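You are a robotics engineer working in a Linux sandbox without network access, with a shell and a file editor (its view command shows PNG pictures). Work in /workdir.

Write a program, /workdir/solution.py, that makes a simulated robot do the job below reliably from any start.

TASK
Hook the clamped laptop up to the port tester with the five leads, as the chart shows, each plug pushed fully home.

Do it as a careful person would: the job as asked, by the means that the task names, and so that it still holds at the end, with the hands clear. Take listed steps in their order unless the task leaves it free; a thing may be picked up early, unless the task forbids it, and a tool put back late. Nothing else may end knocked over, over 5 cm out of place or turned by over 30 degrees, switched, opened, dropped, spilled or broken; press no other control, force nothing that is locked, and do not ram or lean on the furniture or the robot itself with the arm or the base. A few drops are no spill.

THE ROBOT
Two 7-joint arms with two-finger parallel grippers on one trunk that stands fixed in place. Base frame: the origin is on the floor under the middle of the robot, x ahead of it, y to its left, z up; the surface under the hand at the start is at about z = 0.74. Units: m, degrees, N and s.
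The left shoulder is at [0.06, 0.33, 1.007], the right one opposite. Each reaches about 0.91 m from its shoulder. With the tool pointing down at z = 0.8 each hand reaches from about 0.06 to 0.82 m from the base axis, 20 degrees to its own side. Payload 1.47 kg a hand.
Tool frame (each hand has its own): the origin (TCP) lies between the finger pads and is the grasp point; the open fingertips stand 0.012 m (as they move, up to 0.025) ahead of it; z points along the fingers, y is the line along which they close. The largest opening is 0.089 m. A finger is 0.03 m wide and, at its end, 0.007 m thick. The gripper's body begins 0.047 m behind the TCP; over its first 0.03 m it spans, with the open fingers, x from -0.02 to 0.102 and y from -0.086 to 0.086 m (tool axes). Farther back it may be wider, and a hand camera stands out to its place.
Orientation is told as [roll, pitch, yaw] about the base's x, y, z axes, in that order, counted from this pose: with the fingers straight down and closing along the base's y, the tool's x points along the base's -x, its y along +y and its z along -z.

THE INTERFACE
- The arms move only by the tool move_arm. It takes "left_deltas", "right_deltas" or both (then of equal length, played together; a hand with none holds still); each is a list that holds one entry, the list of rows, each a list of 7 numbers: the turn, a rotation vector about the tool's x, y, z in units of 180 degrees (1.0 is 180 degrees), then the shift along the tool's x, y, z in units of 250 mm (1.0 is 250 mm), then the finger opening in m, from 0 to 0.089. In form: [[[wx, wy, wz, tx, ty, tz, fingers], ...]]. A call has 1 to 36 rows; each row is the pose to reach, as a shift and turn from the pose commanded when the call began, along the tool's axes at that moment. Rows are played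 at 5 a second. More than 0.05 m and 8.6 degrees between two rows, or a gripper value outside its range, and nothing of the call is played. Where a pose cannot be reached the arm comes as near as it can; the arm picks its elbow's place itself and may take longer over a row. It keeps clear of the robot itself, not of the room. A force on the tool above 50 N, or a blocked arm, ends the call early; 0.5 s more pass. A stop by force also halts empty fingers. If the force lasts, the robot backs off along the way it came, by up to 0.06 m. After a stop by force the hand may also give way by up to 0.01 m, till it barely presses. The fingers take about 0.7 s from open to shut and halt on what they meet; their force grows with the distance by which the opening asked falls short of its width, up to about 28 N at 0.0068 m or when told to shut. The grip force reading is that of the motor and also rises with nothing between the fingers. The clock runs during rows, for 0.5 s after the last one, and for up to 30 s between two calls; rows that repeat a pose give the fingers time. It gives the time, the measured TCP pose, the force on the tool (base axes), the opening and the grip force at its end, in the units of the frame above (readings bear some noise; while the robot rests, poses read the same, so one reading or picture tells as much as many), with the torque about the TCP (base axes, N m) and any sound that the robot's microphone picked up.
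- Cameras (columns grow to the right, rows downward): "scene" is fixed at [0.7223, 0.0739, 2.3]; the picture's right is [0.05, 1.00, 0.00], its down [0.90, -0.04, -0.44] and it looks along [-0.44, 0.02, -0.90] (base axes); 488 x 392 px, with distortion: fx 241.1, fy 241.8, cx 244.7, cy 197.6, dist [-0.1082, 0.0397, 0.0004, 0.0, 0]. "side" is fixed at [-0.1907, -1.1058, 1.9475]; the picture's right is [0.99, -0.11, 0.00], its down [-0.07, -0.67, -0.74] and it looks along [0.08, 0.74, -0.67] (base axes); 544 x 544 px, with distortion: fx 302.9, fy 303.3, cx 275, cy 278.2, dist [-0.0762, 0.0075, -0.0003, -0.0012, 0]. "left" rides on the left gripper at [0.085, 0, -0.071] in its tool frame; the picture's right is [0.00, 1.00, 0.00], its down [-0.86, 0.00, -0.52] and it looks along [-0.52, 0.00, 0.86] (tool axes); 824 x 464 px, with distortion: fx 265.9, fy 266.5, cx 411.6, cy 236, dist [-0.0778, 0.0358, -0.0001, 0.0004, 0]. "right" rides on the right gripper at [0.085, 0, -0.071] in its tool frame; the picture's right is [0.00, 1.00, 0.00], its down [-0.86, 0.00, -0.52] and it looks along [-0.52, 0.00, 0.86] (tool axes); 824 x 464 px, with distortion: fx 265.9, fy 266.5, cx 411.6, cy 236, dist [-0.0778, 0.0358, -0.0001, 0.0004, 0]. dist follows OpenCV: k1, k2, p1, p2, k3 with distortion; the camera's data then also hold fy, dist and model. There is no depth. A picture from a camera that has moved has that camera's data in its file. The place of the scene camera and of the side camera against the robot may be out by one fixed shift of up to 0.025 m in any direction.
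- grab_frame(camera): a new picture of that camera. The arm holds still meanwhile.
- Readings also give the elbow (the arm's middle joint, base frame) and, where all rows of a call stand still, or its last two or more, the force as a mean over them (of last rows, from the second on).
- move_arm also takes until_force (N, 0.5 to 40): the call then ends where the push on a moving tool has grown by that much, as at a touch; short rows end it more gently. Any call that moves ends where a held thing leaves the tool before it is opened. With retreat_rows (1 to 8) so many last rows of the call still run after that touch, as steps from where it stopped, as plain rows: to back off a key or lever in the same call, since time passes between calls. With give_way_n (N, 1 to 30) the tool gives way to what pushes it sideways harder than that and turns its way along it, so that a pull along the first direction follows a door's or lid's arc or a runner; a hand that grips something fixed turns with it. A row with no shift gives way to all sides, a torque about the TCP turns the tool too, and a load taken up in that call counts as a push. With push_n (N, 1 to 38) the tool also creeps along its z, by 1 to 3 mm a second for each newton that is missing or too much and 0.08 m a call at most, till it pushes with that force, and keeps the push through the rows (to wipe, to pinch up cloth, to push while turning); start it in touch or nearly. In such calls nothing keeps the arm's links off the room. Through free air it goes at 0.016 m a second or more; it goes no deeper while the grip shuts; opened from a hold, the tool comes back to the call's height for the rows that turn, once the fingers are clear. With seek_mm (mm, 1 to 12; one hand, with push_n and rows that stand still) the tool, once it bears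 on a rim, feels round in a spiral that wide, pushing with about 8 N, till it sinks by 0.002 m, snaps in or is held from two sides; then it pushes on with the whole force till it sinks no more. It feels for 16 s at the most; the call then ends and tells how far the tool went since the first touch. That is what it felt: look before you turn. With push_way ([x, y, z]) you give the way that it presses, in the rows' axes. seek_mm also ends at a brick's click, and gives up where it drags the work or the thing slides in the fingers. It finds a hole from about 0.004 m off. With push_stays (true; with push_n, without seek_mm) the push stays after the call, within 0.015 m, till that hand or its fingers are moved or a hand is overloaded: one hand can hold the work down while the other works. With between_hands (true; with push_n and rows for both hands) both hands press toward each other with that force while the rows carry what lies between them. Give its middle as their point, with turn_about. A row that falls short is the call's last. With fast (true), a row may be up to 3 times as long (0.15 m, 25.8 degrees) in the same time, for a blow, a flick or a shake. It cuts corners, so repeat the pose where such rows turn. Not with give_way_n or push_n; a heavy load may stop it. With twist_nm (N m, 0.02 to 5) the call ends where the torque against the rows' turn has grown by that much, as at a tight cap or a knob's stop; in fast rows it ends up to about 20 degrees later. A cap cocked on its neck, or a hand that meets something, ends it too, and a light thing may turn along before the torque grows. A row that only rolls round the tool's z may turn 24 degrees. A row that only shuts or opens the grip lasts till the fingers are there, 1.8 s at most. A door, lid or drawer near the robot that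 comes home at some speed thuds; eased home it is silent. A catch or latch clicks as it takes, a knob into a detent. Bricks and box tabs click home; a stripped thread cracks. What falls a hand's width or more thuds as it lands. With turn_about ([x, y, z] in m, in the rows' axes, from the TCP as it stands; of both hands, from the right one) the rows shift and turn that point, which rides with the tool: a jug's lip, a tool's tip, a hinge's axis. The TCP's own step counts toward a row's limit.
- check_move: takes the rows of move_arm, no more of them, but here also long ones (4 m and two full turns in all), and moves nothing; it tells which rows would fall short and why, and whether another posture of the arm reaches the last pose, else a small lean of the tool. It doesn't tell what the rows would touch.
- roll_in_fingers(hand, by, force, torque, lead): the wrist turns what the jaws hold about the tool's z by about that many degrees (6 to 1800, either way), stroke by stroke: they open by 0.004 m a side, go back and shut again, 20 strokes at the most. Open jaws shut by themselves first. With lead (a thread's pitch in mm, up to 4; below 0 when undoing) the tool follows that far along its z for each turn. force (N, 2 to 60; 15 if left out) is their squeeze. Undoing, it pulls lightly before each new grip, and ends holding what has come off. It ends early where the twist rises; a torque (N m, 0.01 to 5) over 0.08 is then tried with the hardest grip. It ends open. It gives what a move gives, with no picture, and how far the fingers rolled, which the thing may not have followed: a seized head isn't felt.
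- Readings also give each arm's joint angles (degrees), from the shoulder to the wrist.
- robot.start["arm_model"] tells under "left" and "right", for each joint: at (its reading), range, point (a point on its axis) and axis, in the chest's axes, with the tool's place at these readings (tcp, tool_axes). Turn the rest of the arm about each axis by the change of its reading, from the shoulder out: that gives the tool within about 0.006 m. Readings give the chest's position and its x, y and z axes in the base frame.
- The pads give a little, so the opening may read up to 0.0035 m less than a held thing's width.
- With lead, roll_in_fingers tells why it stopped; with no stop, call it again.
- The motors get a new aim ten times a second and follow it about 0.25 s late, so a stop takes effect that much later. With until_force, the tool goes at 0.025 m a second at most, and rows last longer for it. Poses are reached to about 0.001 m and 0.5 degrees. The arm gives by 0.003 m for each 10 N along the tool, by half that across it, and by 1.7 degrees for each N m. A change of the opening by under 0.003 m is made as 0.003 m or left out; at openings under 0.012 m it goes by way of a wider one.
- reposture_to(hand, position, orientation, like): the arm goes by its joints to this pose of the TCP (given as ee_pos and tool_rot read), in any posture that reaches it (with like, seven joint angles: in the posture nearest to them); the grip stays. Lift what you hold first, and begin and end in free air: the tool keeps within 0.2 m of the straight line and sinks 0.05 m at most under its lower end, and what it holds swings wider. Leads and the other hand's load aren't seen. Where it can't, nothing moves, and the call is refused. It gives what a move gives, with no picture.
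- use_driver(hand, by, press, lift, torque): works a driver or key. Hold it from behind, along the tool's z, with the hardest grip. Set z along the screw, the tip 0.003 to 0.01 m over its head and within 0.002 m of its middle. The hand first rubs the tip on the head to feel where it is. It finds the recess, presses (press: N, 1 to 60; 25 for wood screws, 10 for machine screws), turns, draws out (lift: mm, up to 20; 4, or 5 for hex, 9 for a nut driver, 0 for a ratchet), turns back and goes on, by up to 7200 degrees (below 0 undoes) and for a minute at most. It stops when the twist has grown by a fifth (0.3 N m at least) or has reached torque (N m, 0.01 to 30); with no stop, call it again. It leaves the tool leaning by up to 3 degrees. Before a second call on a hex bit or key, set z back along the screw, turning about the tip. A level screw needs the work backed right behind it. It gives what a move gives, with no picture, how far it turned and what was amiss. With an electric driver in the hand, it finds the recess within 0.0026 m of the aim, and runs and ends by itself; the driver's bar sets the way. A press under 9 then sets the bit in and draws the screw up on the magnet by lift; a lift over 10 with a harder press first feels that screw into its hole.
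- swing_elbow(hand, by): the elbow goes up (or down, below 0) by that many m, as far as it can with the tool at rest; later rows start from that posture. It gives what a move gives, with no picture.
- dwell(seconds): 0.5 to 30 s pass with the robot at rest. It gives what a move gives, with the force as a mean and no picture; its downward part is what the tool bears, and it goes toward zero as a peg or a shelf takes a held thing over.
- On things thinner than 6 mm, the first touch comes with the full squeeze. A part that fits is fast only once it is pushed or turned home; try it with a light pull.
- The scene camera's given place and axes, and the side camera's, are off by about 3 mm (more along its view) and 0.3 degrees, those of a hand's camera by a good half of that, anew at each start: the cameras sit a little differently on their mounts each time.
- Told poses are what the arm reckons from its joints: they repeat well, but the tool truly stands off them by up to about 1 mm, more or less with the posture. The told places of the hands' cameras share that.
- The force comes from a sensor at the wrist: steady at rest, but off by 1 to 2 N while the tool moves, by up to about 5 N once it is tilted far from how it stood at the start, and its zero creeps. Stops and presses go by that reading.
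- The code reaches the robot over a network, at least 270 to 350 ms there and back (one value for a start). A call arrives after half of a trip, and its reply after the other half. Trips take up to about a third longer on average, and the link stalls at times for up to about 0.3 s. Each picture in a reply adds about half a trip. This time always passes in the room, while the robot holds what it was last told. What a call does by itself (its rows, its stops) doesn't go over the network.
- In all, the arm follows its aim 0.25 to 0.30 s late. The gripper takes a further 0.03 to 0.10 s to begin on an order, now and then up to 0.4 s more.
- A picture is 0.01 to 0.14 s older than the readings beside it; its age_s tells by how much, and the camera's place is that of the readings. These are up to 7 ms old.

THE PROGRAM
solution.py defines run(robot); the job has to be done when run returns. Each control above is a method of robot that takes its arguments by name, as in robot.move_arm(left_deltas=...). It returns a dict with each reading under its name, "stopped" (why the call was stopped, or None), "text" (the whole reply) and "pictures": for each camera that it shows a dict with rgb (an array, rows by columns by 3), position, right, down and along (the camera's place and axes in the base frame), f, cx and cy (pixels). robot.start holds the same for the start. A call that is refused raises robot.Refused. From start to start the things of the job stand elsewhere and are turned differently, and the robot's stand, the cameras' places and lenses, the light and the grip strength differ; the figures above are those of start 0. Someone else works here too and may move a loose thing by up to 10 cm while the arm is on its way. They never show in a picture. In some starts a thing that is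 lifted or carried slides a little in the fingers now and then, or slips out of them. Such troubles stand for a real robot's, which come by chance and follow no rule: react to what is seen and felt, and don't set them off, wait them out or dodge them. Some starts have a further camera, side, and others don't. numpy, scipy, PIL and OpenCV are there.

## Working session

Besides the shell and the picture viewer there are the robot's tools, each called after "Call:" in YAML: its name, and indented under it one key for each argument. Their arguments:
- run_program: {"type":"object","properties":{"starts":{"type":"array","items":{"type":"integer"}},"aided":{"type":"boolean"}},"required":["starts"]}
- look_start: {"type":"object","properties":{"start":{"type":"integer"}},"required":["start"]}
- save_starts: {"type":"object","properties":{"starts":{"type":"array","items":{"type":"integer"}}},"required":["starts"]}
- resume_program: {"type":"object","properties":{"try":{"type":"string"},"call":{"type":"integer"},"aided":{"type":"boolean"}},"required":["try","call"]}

Start 0 reads:
clock: 0.0
left_ee_pos: [0.4489, 0.1146, 1.0178]
left_tool_rot: [-0.1, -0.1, 0.1]
left_force: [0.0, 0.0, 0.0]
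left_moment: [0.0, 0.0, 0.0]
left_opening: 0.0888
left_grasp_force: 0.0
left_joint angles: [27.0, -6.4, 1.9, 115.7, 0.2, 70.7, -151.1]
left_elbow: [0.076, 0.3201, 1.304]
right_ee_pos: [0.354, -0.1671, 1.1082]
right_tool_rot: [0.0, 0.1, -0.1]
right_force: [0.0, 0.0, 0.0]
right_moment: [0.0, 0.0, 0.0]
right_opening: 0.0888
right_grasp_force: 0.1
right_joint angles: [62.5, -30.3, -24.0, 118.9, -11.8, 89.2, -138.3]
right_elbow: [0.0299, -0.4339, 1.2841]
chest position: [0.0001, 0.0002, 1.007]
chest axes: [[1.0, 0.0, 0.0], [0.0, 1.0, 0.0], [0.0, 0.0, 1.0]]
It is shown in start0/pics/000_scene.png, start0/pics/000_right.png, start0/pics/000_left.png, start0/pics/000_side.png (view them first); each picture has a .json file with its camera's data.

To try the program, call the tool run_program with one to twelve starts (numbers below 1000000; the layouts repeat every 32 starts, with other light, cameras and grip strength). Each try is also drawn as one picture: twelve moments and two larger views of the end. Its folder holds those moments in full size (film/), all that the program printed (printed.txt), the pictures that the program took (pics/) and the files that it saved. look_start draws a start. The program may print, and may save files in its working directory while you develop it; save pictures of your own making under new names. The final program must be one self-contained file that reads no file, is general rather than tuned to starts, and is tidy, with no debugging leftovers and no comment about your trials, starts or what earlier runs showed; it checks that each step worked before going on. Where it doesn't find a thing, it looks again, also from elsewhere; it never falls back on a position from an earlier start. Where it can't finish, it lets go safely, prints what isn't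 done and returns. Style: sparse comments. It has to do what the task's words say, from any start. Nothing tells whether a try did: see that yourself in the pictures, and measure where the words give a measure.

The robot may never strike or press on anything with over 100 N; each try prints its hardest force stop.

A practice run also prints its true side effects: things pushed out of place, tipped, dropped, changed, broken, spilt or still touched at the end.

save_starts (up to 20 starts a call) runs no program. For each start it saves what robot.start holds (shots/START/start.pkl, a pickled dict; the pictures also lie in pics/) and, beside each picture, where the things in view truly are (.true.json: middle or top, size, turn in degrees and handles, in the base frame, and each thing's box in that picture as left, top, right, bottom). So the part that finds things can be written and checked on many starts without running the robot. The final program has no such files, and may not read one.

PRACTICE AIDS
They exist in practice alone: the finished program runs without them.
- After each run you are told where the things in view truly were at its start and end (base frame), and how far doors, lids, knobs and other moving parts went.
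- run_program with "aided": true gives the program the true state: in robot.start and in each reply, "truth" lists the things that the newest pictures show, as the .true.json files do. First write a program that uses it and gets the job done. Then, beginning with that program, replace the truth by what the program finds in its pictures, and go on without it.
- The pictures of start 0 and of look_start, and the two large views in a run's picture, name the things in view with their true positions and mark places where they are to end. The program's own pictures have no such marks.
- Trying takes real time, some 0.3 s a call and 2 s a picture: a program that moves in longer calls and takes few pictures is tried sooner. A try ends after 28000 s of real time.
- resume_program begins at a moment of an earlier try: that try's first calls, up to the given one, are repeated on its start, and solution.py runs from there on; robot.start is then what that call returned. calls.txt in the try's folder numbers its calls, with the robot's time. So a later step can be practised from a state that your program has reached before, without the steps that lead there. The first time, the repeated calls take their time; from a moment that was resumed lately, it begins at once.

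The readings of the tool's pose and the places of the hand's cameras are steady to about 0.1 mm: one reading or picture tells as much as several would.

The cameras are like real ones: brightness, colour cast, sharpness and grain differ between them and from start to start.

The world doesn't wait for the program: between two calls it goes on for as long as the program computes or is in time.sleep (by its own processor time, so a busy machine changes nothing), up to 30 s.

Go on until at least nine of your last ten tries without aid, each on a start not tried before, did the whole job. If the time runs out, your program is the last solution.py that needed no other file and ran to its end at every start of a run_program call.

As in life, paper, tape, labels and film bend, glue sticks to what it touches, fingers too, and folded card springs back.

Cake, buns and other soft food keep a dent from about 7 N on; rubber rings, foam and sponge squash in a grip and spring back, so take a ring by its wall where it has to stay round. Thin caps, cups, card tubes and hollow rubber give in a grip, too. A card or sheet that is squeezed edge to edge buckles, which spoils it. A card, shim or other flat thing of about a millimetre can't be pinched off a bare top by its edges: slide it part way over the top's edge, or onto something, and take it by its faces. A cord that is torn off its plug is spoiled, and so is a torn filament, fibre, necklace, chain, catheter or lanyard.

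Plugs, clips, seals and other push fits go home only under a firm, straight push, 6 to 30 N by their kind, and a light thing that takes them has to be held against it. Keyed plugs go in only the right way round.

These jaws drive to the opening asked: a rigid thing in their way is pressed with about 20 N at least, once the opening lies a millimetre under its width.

```bash
cd /workdir; ls -laR . | head -50; cat start0/pics/*.json; nproc; free -g; python -V; pip list 2>/dev/null
```

```text
.:
total 16
drwxr-xr-x  4 agent agent 4096 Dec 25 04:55 .
drwxr-xr-x 22 root  root  4096 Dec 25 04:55 ..
drwxr-xr-x  2 agent agent 4096 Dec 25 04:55 pics
drwxr-xr-x  3 agent agent 4096 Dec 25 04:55 start0

./pics:
total 8
drwxr-xr-x 2 agent agent 4096 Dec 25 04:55 .
drwxr-xr-x 4 agent agent 4096 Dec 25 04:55 ..

./start0:
total 12
drwxr-xr-x 3 agent agent 4096 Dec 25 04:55 .
drwxr-xr-x 4 agent agent 4096 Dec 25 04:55 ..
drwxr-xr-x 2 agent agent 4096 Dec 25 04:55 pics

./start0/pics:
total 1644
drwxr-xr-x 2 agent agent   4096 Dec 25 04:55 .
drwxr-xr-x 3 agent agent   4096 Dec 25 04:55 ..
-rw-r--r-- 1 agent agent    272 Jan  1  1970 000_left.json
-rw-r--r-- 1 agent agent 460640 Jan  1  1970 000_left.png
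-rw-r--r-- 1 agent agent    274 Jan  1  1970 000_right.json
-rw-r--r-- 1 agent agent 448370 Jan  1  1970 000_right.png
-rw-r--r-- 1 agent agent    268 Jan  1  1970 000_scene.json
-rw-r--r-- 1 agent agent 301712 Jan  1  1970 000_scene.png
-rw-r--r-- 1 agent agent    279 Jan  1  1970 000_side.json
-rw-r--r-- 1 agent agent 439713 Jan  1  1970 000_side.png
{"position": [0.3636, 0.1151, 1.0883], "right": [-0.0026, 1.0, -0.0005], "down": [0.8554, 0.0025, 0.518], "along": [0.518, 0.0009, -0.8554], "f": 265.9, "cx": 411.6, "cy": 236.0, "fy": 266.5, "dist": [-0.0778, 0.0358, -0.0001, 0.0004, 0], "model": "radial", "age_s": 0.02}{"position": [0.2682, -0.1677, 1.1793], "right": [0.001, 1.0, 0.0012], "down": [0.8565, -0.0015, 0.5161], "along": [0.5161, 0.0005, -0.8565], "f": 265.9, "cx": 411.6, "cy": 236.0, "fy": 266.5, "dist": [-0.0778, 0.0358, -0.0001, 0.0004, 0], "model": "radial", "age_s": 0.034}{"position": [0.7223, 0.0739, 2.3], "right": [0.0454, 0.999, 0.0], "down": [0.8955, -0.0407, -0.4432], "along": [-0.4428, 0.0201, -0.8964], "f": 241.1, "cx": 244.7, "cy": 197.6, "fy": 241.8, "dist": [-0.1082, 0.0397, 0.0004, 0.0, 0], "model": "radial", "age_s": 0.034}{"position": [-0.1907, -1.1058, 1.9475], "right": [0.9944, -0.1055, 0.0], "down": [-0.0709, -0.6689, -0.7399], "along": [0.078, 0.7358, -0.6727], "f": 302.9, "cx": 275.0, "cy": 278.2, "fy": 303.3, "dist": [-0.0762, 0.0075, -0.0003, -0.0012, 0], "model": "radial", "age_s": 0.043}2
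               total        used        free      shared  buff/cache   available
Mem:               3           0           3           0           0           3
Swap:              0           0           0
Python 3.13.15
```

View /workdir/start0/pics/000_scene.png

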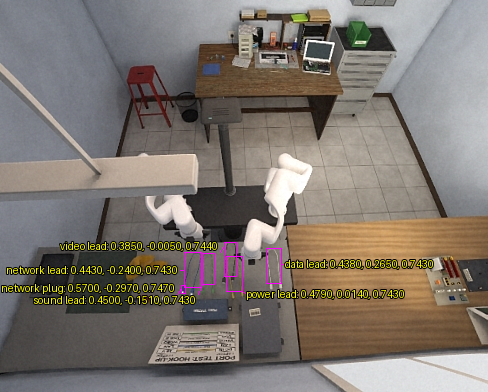

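View /workdir/start0/pics/000_right.png

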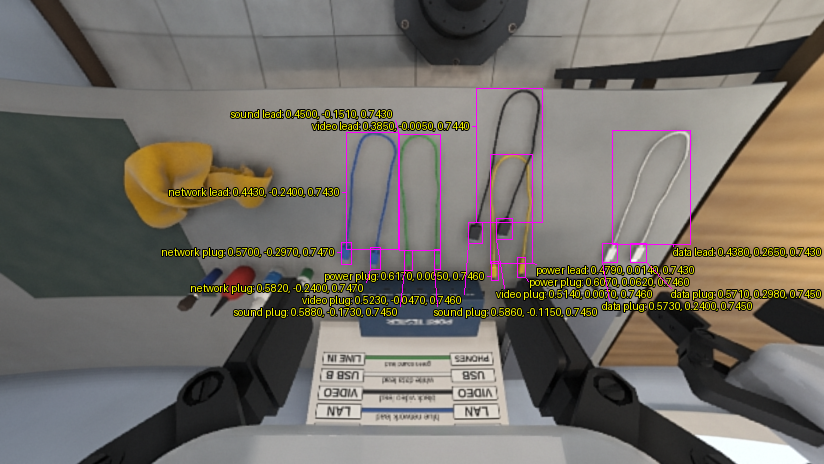

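View /workdir/start0/pics/000_left.png

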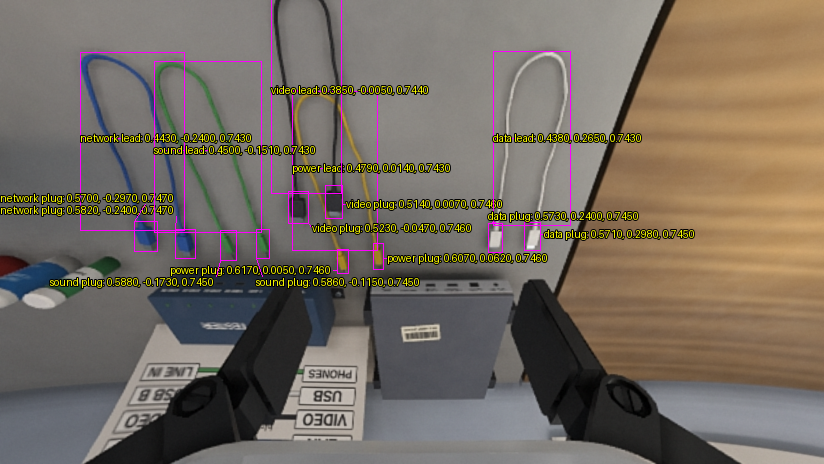

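View /workdir/start0/pics/000_side.png

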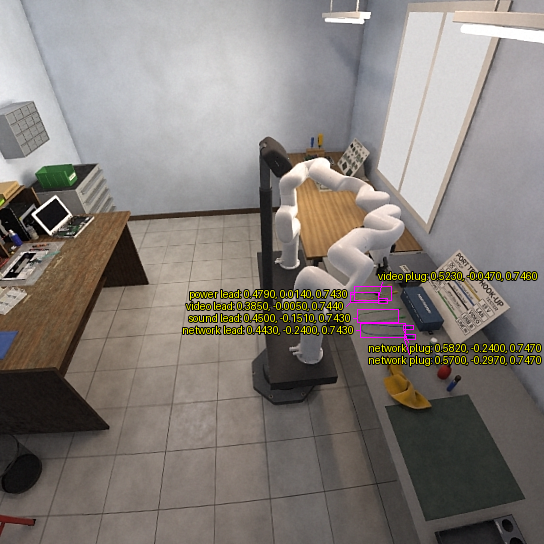

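Call:
save_starts:
  starts: [0,1,2,3,4,5,6,7,8,9,10,11,12,13,14,15]

```text
shots/0: start.pkl, pics/000_scene.true.json, pics/000_right.true.json, pics/000_left.true.json, pics/000_side.true.json
shots/1: start.pkl, pics/000_scene.true.json, pics/000_right.true.json, pics/000_left.true.json, pics/000_side.true.json
shots/2: start.pkl, pics/000_scene.true.json, pics/000_right.true.json, pics/000_left.true.json, pics/000_side.true.json
shots/3: start.pkl, pics/000_scene.true.json, pics/000_right.true.json, pics/000_left.true.json, pics/000_side.true.json
shots/4: start.pkl, pics/000_scene.true.json, pics/000_right.true.json, pics/000_left.true.json, pics/000_side.true.json
shots/5: start.pkl, pics/000_scene.true.json, pics/000_right.true.json, pics/000_left.true.json, pics/000_side.true.json
shots/6: start.pkl, pics/000_scene.true.json, pics/000_right.true.json, pics/000_left.true.json, pics/000_side.true.json
shots/7: start.pkl, pics/000_scene.true.json, pics/000_right.true.json, pics/000_left.true.json, pics/000_side.true.json
shots/8: start.pkl, pics/000_scene.true.json, pics/000_right.true.json, pics/000_left.true.json, pics/000_side.true.json
shots/9: start.pkl, pics/000_scene.true.json, pics/000_right.true.json, pics/000_left.true.json, pics/000_side.true.json
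shots/10: start.pkl, pics/000_scene.true.json, pics/000_right.true.json, pics/000_left.true.json, pics/000_side.true.json
shots/11: start.pkl, pics/000_scene.true.json, pics/000_right.true.json, pics/000_left.true.json, pics/000_side.true.json
shots/12: start.pkl, pics/000_scene.true.json, pics/000_right.true.json, pics/000_left.true.json, pics/000_side.true.json
shots/13: start.pkl, pics/000_scene.true.json, pics/000_right.true.json, pics/000_left.true.json, pics/000_side.true.json
shots/14: start.pkl, pics/000_scene.true.json, pics/000_right.true.json, pics/000_left.true.json, pics/000_side.true.json
shots/15: start.pkl, pics/000_scene.true.json, pics/000_right.true.json, pics/000_left.true.json, pics/000_side.true.json
```

```bash
cd /workdir; ls -R shots | head -40; python -c "
import numpy, scipy, cv2, PIL; print(numpy.__version__, scipy.__version__, cv2.__version__, PIL.__version__)
import pkgutil; print([m.name for m in pkgutil.iter_modules() if 'site-packages' in getattr(m.module_finder,'path','')])"
```

```text
shots:
0
1
10
11
12
13
14
15
2
3
4
5
6
7
8
9

shots/0:
pics
start.pkl

shots/0/pics:
000_left.json
000_left.png
000_left.true.json
000_right.json
000_right.png
000_right.true.json
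000_scene.json
000_scene.png
000_scene.true.json
000_side.json
000_side.png
000_side.true.json

shots/1:
pics
start.pkl

2.3.5 1.16.1 4.12.0 12.3.0
['OpenGL', 'PIL', 'absl', 'etils', 'fsspec', 'glfw', 'importlib_resources', 'mujoco', 'numpy', 'scipy', 'typing_extensions', 'zipp']
```

```bash
cd /workdir; cat shots/0/pics/000_left.true.json; echo; cat shots/0/pics/000_scene.true.json; echo; python -c "
import pickle
d=pickle.load(open('shots/0/start.pkl','rb'))
for k,v in d.items():
    if k=='pictures':
        for c,p in v.items(): print(c,{a:(b if a!='rgb' else b.shape) for a,b in p.items()})
    else: print(k,':',v)
"
```

```text
{"time_s": 0.0, "things": [{"name": "power lead", "centre": [0.479, 0.014, 0.743], "corners": [[0.386, 0.02, 0.742], [0.39, -0.02, 0.742], [0.596, 0.002, 0.746], [0.585, 0.06, 0.746]], "top_z": 0.747, "box": [292, 91, 377, 250]}, {"name": "power plug", "centre": [0.607, 0.062, 0.746], "size": [0.012, 0.012, 0.048], "yaw": -84.0, "tilt": 90, "foot_top_z": [0.74, 0.752], "box": [373, 243, 383, 269]}, {"name": "power plug", "centre": [0.617, 0.005, 0.746], "size": [0.012, 0.012, 0.048], "yaw": -81.0, "tilt": 90, "foot_top_z": [0.74, 0.752], "box": [337, 249, 348, 273]}, {"name": "network lead", "centre": [0.443, -0.24, 0.743], "corners": [[0.351, -0.241, 0.742], [0.547, -0.292, 0.747], [0.559, -0.235, 0.747], [0.362, -0.195, 0.742]], "top_z": 0.748, "box": [80, 52, 184, 230]}, {"name": "network plug", "centre": [0.582, -0.24, 0.747], "size": [0.016, 0.014, 0.051], "yaw": -102.0, "tilt": 90, "foot_top_z": [0.74, 0.754], "box": [175, 229, 195, 258]}, {"name": "network plug", "centre": [0.57, -0.297, 0.747], "size": [0.016, 0.014, 0.051], "yaw": -102.0, "tilt": 90, "foot_top_z": [0.74, 0.754], "box": [134, 221, 157, 251]}, {"name": "video lead",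 "centre": [0.385, -0.005, 0.744], "corners": [[0.288, -0.014, 0.742], [0.502, -0.044, 0.746], [0.492, 0.01, 0.746], [0.294, 0.022, 0.742]], "top_z": 0.747, "box": [271, -17, 341, 193]}, {"name": "video plug", "centre": [0.514, 0.007, 0.746], "size": [0.021, 0.012, 0.047], "yaw": -97.0, "tilt": 90, "foot_top_z": [0.74, 0.752], "box": [325, 185, 342, 218]}, {"name": "video plug", "centre": [0.523, -0.047, 0.746], "size": [0.021, 0.012, 0.047], "yaw": -97.0, "tilt": 90, "foot_top_z": [0.74, 0.752], "box": [288, 191, 308, 223]}, {"name": "data lead", "centre": [0.438, 0.265, 0.743], "corners": [[0.345, 0.279, 0.742], [0.353, 0.239, 0.742], [0.552, 0.24, 0.745], [0.55, 0.298, 0.745]], "top_z": 0.746, "box": [493, 51, 570, 225]}, {"name": "data plug", "centre": [0.571, 0.298, 0.745], "size": [0.017, 0.011, 0.047], "yaw": -88.0, "tilt": 90, "foot_top_z": [0.74, 0.751], "box": [524, 222, 540, 250]}, {"name": "data plug", "centre": [0.573, 0.24, 0.745], "size": [0.017, 0.011, 0.047], "yaw": -88.0, "tilt": 90, "foot_top_z": [0.74, 0.751], "box": [488, 223, 502, 252]}, {"name": "sound lead", "centre": [0.45, -0.151, 0.743], "corners": [[0.358, -0.134, 0.742], [0.358, -0.173, 0.742], [0.564, -0.174, 0.745], [0.562, -0.117, 0.745]], "top_z": 0.746, "box": [154, 61, 261, 232]}, {"name": "sound plug", "centre": [0.586, -0.115, 0.745], "size": [0.011, 0.011, 0.052], "yaw": -87.0, "tilt": 90, "foot_top_z": [0.74, 0.751], "box": [256, 229, 269, 258]}, {"name": "sound plug", "centre": [0.588, -0.173, 0.745], "size": [0.011, 0.011, 0.052], "yaw": -87.0, "tilt": 90, "foot_top_z": [0.74, 0.751], "box": [220, 230, 236, 260]}]}
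{"time_s": 0.0, "things": [{"name": "power lead", "centre": [0.479, 0.014, 0.743], "corners": [[0.386, 0.02, 0.742], [0.39, -0.02, 0.742], [0.596, 0.002, 0.746], [0.585, 0.06, 0.746]], "top_z": 0.747, "box": [226, 256, 242, 291]}, {"name": "power plug", "centre": [0.607, 0.062, 0.746], "size": [0.012, 0.012, 0.048], "yaw": -84.0, "tilt": 90, "foot_top_z": [0.74, 0.752]}, {"name": "power plug", "centre": [0.617, 0.005, 0.746], "size": [0.012, 0.012, 0.048], "yaw": -81.0, "tilt": 90, "foot_top_z": [0.74, 0.752]}, {"name": "network lead", "centre": [0.443, -0.24, 0.743], "corners": [[0.351, -0.241, 0.742], [0.547, -0.292, 0.747], [0.559, -0.235, 0.747], [0.362, -0.195, 0.742]], "top_z": 0.748, "box": [184, 252, 201, 287]}, {"name": "network plug", "centre": [0.582, -0.24, 0.747], "size": [0.016, 0.014, 0.051], "yaw": -102.0, "tilt": 90, "foot_top_z": [0.74, 0.754]}, {"name": "network plug", "centre": [0.57, -0.297, 0.747], "size": [0.016, 0.014, 0.051], "yaw": -102.0, "tilt": 90, "foot_top_z": [0.74, 0.754], "box": [181, 285, 185, 293]}, {"name": "video lead", "centre": [0.385, -0.005, 0.744], "corners": [[0.288, -0.014, 0.742], [0.502, -0.044, 0.746], [0.492, 0.01, 0.746], [0.294, 0.022, 0.742]], "top_z": 0.747, "box": [224, 242, 236, 276]}, {"name": "video plug", "centre": [0.514, 0.007, 0.746], "size": [0.021, 0.012, 0.047], "yaw": -97.0, "tilt": 90, "foot_top_z": [0.74, 0.752]}, {"name": "video plug", "centre": [0.523, -0.047, 0.746], "size": [0.021, 0.012, 0.047], "yaw": -97.0, "tilt": 90, "foot_top_z": [0.74, 0.752]}, {"name": "data lead", "centre": [0.438, 0.265, 0.743], "corners": [[0.345, 0.279, 0.742], [0.353, 0.239, 0.742], [0.552, 0.24, 0.745], [0.55, 0.298, 0.745]], "top_z": 0.746, "box": [266, 248, 281, 283]}, {"name": "data plug", "centre": [0.571, 0.298, 0.745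], "size": [0.017, 0.011, 0.047], "yaw": -88.0, "tilt": 90, "foot_top_z": [0.74, 0.751]}, {"name": "data plug", "centre": [0.573, 0.24, 0.745], "size": [0.017, 0.011, 0.047], "yaw": -88.0, "tilt": 90, "foot_top_z": [0.74, 0.751]}, {"name": "sound lead", "centre": [0.45, -0.151, 0.743], "corners": [[0.358, -0.134, 0.742], [0.358, -0.173, 0.742], [0.564, -0.174, 0.745], [0.562, -0.117, 0.745]], "top_z": 0.746, "box": [202, 253, 214, 284]}, {"name": "sound plug", "centre": [0.586, -0.115, 0.745], "size": [0.011, 0.011, 0.052], "yaw": -87.0, "tilt": 90, "foot_top_z": [0.74, 0.751]}, {"name": "sound plug", "centre": [0.588, -0.173, 0.745], "size": [0.011, 0.011, 0.052], "yaw": -87.0, "tilt": 90, "foot_top_z": [0.74, 0.751]}]}
stopped : None
text : clock: 0.0
left_ee_pos: [0.4489, 0.1146, 1.0178]
left_tool_rot: [-0.1, -0.1, 0.1]
left_force: [0.0, 0.0, 0.0]
left_moment: [0.0, 0.0, 0.0]
left_opening: 0.0888
left_grasp_force: 0.0
left_joint angles: [27.0, -6.4, 1.9, 115.7, 0.2, 70.7, -151.1]
left_elbow: [0.076, 0.3201, 1.304]
right_ee_pos: [0.354, -0.1671, 1.1082]
right_tool_rot: [0.0, 0.1, -0.1]
right_force: [0.0, 0.0, 0.0]
right_moment: [0.0, 0.0, 0.0]
right_opening: 0.0888
right_grasp_force: 0.1
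right_joint angles: [62.5, -30.3, -24.0, 118.9, -11.8, 89.2, -138.3]
right_elbow: [0.0299, -0.4339, 1.2841]
chest position: [0.0001, 0.0002, 1.007]
chest axes: [[1.0, 0.0, 0.0], [0.0, 1.0, 0.0], [0.0, 0.0, 1.0]]
clock : 0.0
left_ee_pos : [0.4489, 0.1146, 1.0178]
left_tool_rot : [-0.1, -0.1, 0.1]
left_force : [0.0, 0.0, 0.0]
left_moment : [0.0, 0.0, 0.0]
left_opening : 0.0888
left_grasp_force : 0.0
left_joint angles : [27.0, -6.4, 1.9, 115.7, 0.2, 70.7, -151.1]
left_elbow : [0.076, 0.3201, 1.304]
right_ee_pos : [0.354, -0.1671, 1.1082]
right_tool_rot : [0.0, 0.1, -0.1]
right_force : [0.0, 0.0, 0.0]
right_moment : [0.0, 0.0, 0.0]
right_opening : 0.0888
right_grasp_force : 0.1
right_joint angles : [62.5, -30.3, -24.0, 118.9, -11.8, 89.2, -138.3]
right_elbow : [0.0299, -0.4339, 1.2841]
chest position : [0.0001, 0.0002, 1.007]
chest axes : [[1.0, 0.0, 0.0], [0.0, 1.0, 0.0], [0.0, 0.0, 1.0]]
scene {'position': array([0.7223, 0.0739, 2.3   ]), 'right': array([0.0454, 0.999 , 0.    ]), 'down': array([ 0.8955, -0.0407, -0.4432]), 'along': array([-0.4428,  0.0201, -0.8964]), 'f': 241.1, 'cx': 244.7, 'cy': 197.6, 'fy': 241.8, 'dist': array([-0.1082,  0.0397,  0.0004,  0.    ,  0.    ]), 'model': 'radial', 'age_s': 0.034, 'rgb': (392, 488, 3)}
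right {'position': array([ 0.2682, -0.1677,  1.1793]), 'right': array([0.001 , 1.    , 0.0012]), 'down': array([ 0.8565, -0.0015,  0.5161]), 'along': array([ 5.161e-01,  5.000e-04, -8.565e-01]), 'f': 265.9, 'cx': 411.6, 'cy': 236.0, 'fy': 266.5, 'dist': array([-0.0778,  0.0358, -0.0001,  0.0004,  0.    ]), 'model': 'radial', 'age_s': 0.034, 'rgb': (464, 824, 3)}
left {'position': array([0.3636, 0.1151, 1.0883]), 'right': array([-2.6e-03,  1.0e+00, -5.0e-04]), 'down': array([0.8554, 0.0025, 0.518 ]), 'along': array([ 0.518 ,  0.0009, -0.8554]), 'f': 265.9, 'cx': 411.6, 'cy': 236.0, 'fy': 266.5, 'dist': array([-0.0778,  0.0358, -0.0001,  0.0004,  0.    ]), 'model': 'radial', 'age_s': 0.02, 'rgb': (464, 824, 3)}
side {'position': array([-0.1907, -1.1058,  1.9475]), 'right': array([ 0.9944, -0.1055,  0.    ]), 'down': array([-0.0709, -0.6689, -0.7399]), 'along': array([ 0.078 ,  0.7358, -0.6727]), 'f': 302.9, 'cx': 275.0, 'cy': 278.2, 'fy': 303.3, 'dist': array([-0.0762,  0.0075, -0.0003, -0.0012,  0.    ]), 'model': 'radial', 'age_s': 0.043, 'rgb': (544, 544, 3)}
arm_model : {'left': {'at': [27.03, -6.45, 1.85, 115.65, 0.24, 70.71, -151.11], 'range': [[-175.0, 175.0], [-116.0, 118.0], [-175.0, 175.0], [-3.0, 181.0], [-175.0, 175.0], [-95.0, 178.0], [-175.0, 175.0]], 'point': [[0.06, 0.33, 0.0], [0.06, 0.33, 0.0], [0.0307, 0.345, 0.2911], [0.0764, 0.3197, 0.297], [0.382, 0.1514, 0.2575], [0.382, 0.1514, 0.2575], [0.4487, 0.1147, 0.1607]], 'axis': [[0.0, 0.0, -1.0], [0.4545, 0.8907, 0.0], [0.1, -0.051, -0.9937], [0.4829, 0.8757, 0.0036], [-0.8275, 0.455, 0.329], [0.4817, 0.8764, -0.0003], [-0.0011, 0.001, 1.0]], 'slides': [False, False, False, False, False, False, False], 'tcp': [0.4489, 0.1145, 0.0109], 'tool_axes': [[-1.0, -0.0016, -0.0011], [-0.0016, 1.0, -0.001], [0.0011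, -0.001, -1.0]]}, 'right': {'at': [62.46, -30.25, -24.03, 118.91, -11.76, 89.18, -138.34], 'range': [[-175.0, 175.0], [-116.0, 118.0], [-175.0, 175.0], [-3.0, 181.0], [-175.0, 175.0], [-95.0, 178.0], [-175.0, 175.0]], 'point': [[0.06, -0.33, 0.0], [0.06, -0.33, 0.0], [-0.0082, -0.4609, 0.2531], [0.0299, -0.434, 0.2773], [0.2974, -0.2179, 0.348], [0.2974, -0.2179, 0.348], [0.3542, -0.1674, 0.251]], 'axis': [[0.0, 0.0, 1.0], [-0.8867, 0.4623, 0.0], [-0.2329, -0.4467, 0.8638], [-0.6472, 0.7342, 0.2051], [0.748, 0.6636, -0.0149], [-0.6636, 0.7481, 0.0013], [-0.0013, 0.0007, -1.0]], 'slides': [False, False, False, False, False, False, False], 'tcp': [0.354, -0.1673, 0.1012], 'tool_axes': [[-1.0, 0.0015, 0.0013], [0.0015, 1.0, 0.0007], [-0.0013, 0.0007, -1.0]]}}
```

```bash
cd /workdir; mkdir -p v; python -c "
import cv2, numpy as np
for g in range(2):
    rows=[]
    for s in range(g*4,g*4+4):
        rows.append(np.hstack([cv2.imread(f'shots/{s}/pics/000_{c}.png') for c in ('right','left')]))
    cv2.imwrite(f'v/m{g}.png',np.vstack(rows))
"
```

```text
(no output)
```

View /workdir/v/m0.png

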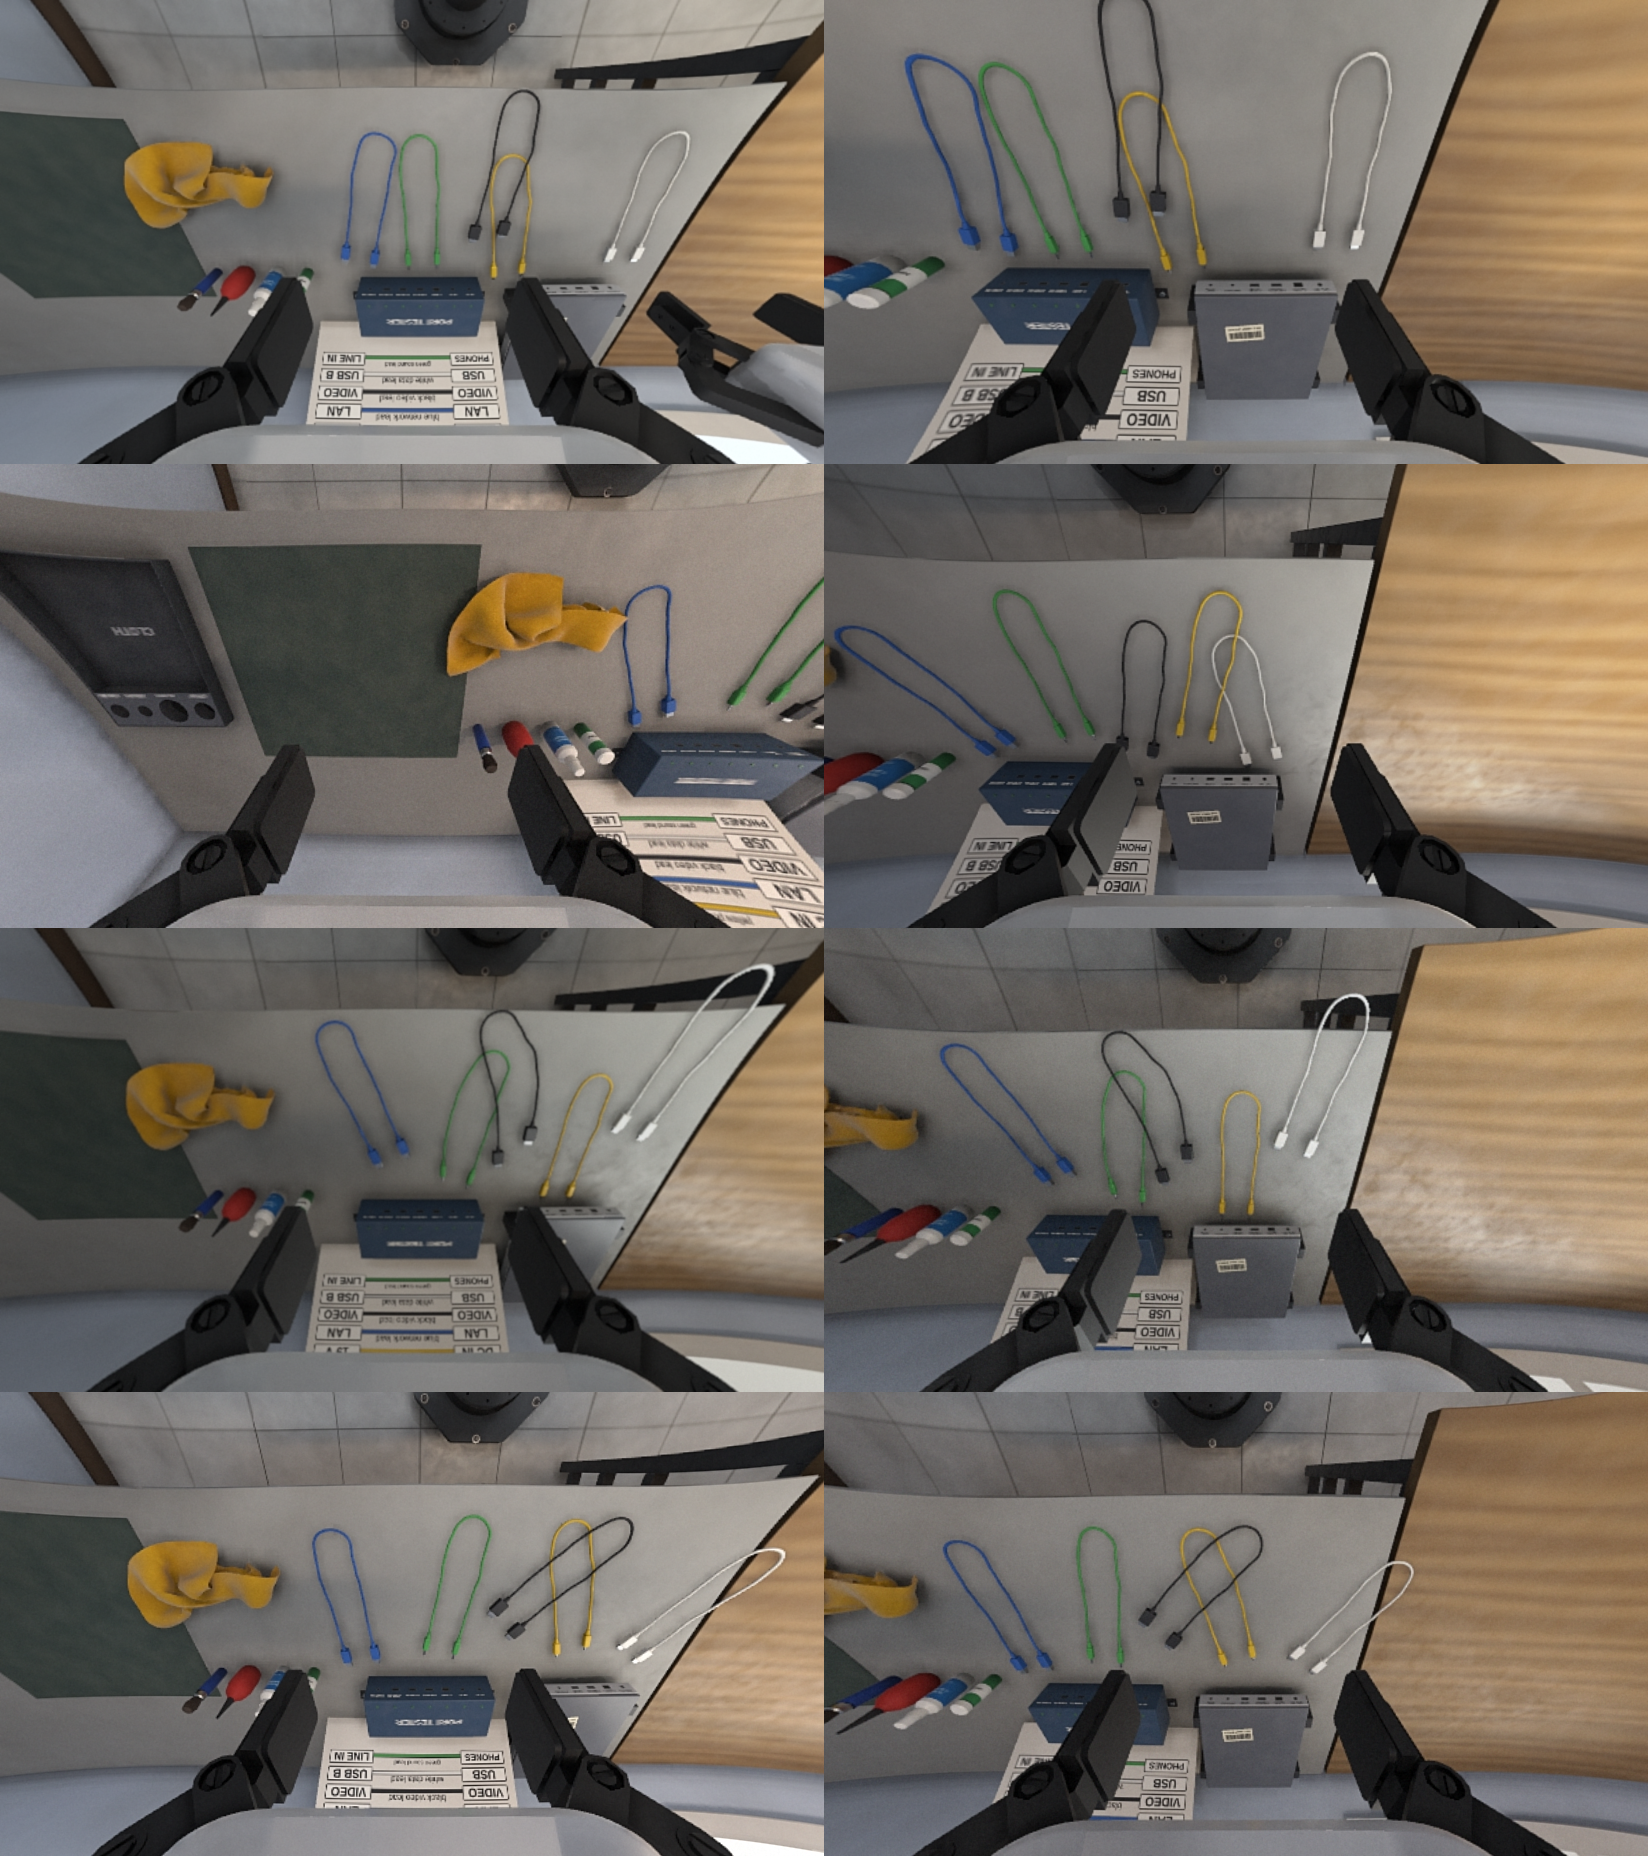

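```bash
cd /workdir; python -c "
import cv2, numpy as np
for g in range(2):
    rows=[]
    for s in range(4+g*6,4+g*6+6,2):
        rows.append(np.hstack([cv2.imread(f'shots/{t}/pics/000_right.png')[::-1,::-1] for t in (s,s+1)]))
    cv2.imwrite(f'v/m{g}.png',np.vstack(rows))
"
python -c "
import json,glob,pickle
for s in range(16):
    names=set()
    for f in glob.glob(f'shots/{s}/pics/*.true.json'):
        for t in json.load(open(f))['things']: names.add(t['name'])
    d=pickle.load(open(f'shots/{s}/start.pkl','rb'))
    p=d['pictures']
    print(s,len(names), [n for n in names if 'lead' not in n and 'plug' not in n], d['left_ee_pos'],d['right_ee_pos'],d['chest position'],[(c,p[c]['rgb'].shape,p[c]['f']) for c in p])
"
```

```text
0 10 [] [0.4489, 0.1146, 1.0178] [0.354, -0.1671, 1.1082] [0.0001, 0.0002, 1.007] [('scene', (392, 488, 3), 241.1), ('right', (464, 824, 3), 265.9), ('left', (464, 824, 3), 265.9), ('side', (544, 544, 3), 302.9)]
1 11 ['screen cloth'] [0.3958, 0.2386, 1.0474] [0.4547, -0.6632, 1.0738] [-0.0, -0.0001, 1.0073] [('scene', (392, 488, 3), 362.0), ('right', (464, 824, 3), 265.9), ('left', (464, 824, 3), 265.9), ('side', (544, 544, 3), 305.2)]
2 10 [] [0.3896, 0.0375, 1.0907] [0.4128, -0.2668, 1.1159] [-0.0001, 0.0, 1.007] [('scene', (392, 488, 3), 316.7), ('right', (464, 824, 3), 265.9), ('left', (464, 824, 3), 265.9), ('side', (544, 544, 3), 393.3)]
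3 10 [] [0.3838, 0.0741, 1.0805] [0.3992, -0.2338, 1.0889] [-0.0, 0.0002, 1.0071] [('scene', (392, 488, 3), 323.6), ('right', (464, 824, 3), 265.9), ('left', (464, 824, 3), 265.9), ('side', (544, 544, 3), 316.5)]
4 11 ['swab tube'] [0.3712, 0.1248, 1.1096] [0.4812, -0.3491, 1.006] [-0.0, 0.0002, 1.0071] [('scene', (392, 488, 3), 293.1), ('right', (464, 824, 3), 265.9), ('left', (464, 824, 3), 265.9), ('side', (544, 544, 3), 316.0)]
5 10 [] [0.4341, 0.1606, 1.0408] [0.3551, -0.1636, 1.1092] [0.0, -0.0, 1.0071] [('scene', (392, 488, 3), 269.7), ('right', (464, 824, 3), 265.9), ('left', (464, 824, 3), 265.9), ('side', (544, 544, 3), 329.3)]
6 11 ['swab tube'] [0.3687, 0.1312, 1.092] [0.4018, -0.2299, 1.0328] [0.0, -0.0001, 1.007] [('scene', (392, 488, 3), 263.7), ('right', (464, 824, 3), 265.9), ('left', (464, 824, 3), 265.9), ('side', (544, 544, 3), 375.1)]
7 11 ['swab tube'] [0.3983, 0.2361, 1.0964] [0.4517, -0.0997, 1.0535] [-0.0003, 0.0, 1.0069] [('scene', (392, 488, 3), 336.7), ('right', (464, 824, 3), 265.9), ('left', (464, 824, 3), 265.9), ('side', (544, 544, 3), 315.1)]
8 11 ['swab tube'] [0.3868, 0.0622, 1.1084] [0.4347, -0.3191, 1.0386] [0.0001, -0.0, 1.0068] [('scene', (392, 488, 3), 260.0), ('right', (464, 824, 3), 265.9), ('left', (464, 824, 3), 265.9), ('side', (544, 544, 3), 332.3)]
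9 11 ['swab tube'] [0.3601, 0.154, 1.0935] [0.421, -0.1916, 1.0344] [-0.0001, -0.0, 1.0071] [('scene', (392, 488, 3), 315.5), ('right', (464, 824, 3), 265.9), ('left', (464, 824, 3), 265.9), ('side', (544, 544, 3), 303.8)]
10 10 [] [0.4416, 0.1386, 1.0107] [0.4208, -0.1927, 1.0585] [0.0, 0.0001, 1.0071] [('scene', (392, 488, 3), 238.5), ('right', (464, 824, 3), 265.9), ('left', (464, 824, 3), 265.9), ('side', (544, 544, 3), 313.0)]
11 10 [] [0.4479, 0.1161, 1.031] [0.3808, -0.2617, 1.0989] [0.0, 0.0001, 1.0071] [('scene', (392, 488, 3), 278.7), ('right', (464, 824, 3), 265.9), ('left', (464, 824, 3), 265.9), ('side', (544, 544, 3), 314.4)]
12 10 [] [0.4161, 0.2035, 1.0766] [0.412, -0.2118, 1.0682] [-0.0002, -0.0, 1.0071] [('scene', (392, 488, 3), 304.2), ('right', (464, 824, 3), 265.9), ('left', (464, 824, 3), 265.9), ('side', (544, 544, 3), 312.6)]
13 10 [] [0.4384, 0.1495, 1.0156] [0.3559, -0.1636, 1.0918] [0.0001, 0.0001, 1.0069] [('scene', (392, 488, 3), 280.5), ('right', (464, 824, 3), 265.9), ('left', (464, 824, 3), 265.9), ('side', (544, 544, 3), 304.0)]
14 11 ['swab tube'] [0.4477, 0.1161, 1.038] [0.4624, -0.2765, 1.0212] [-0.0, 0.0001, 1.007] [('scene', (392, 488, 3), 266.5), ('right', (464, 824, 3), 265.9), ('left', (464, 824, 3), 265.9), ('side', (544, 544, 3), 313.3)]
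15 10 [] [0.4308, 0.1694, 1.0102] [0.3461, -0.1835, 1.1069] [0.0001, -0.0, 1.0071] [('scene', (392, 488, 3), 275.6), ('right', (464, 824, 3), 265.9), ('left', (464, 824, 3), 265.9), ('side', (544, 544, 3), 317.2)]
```

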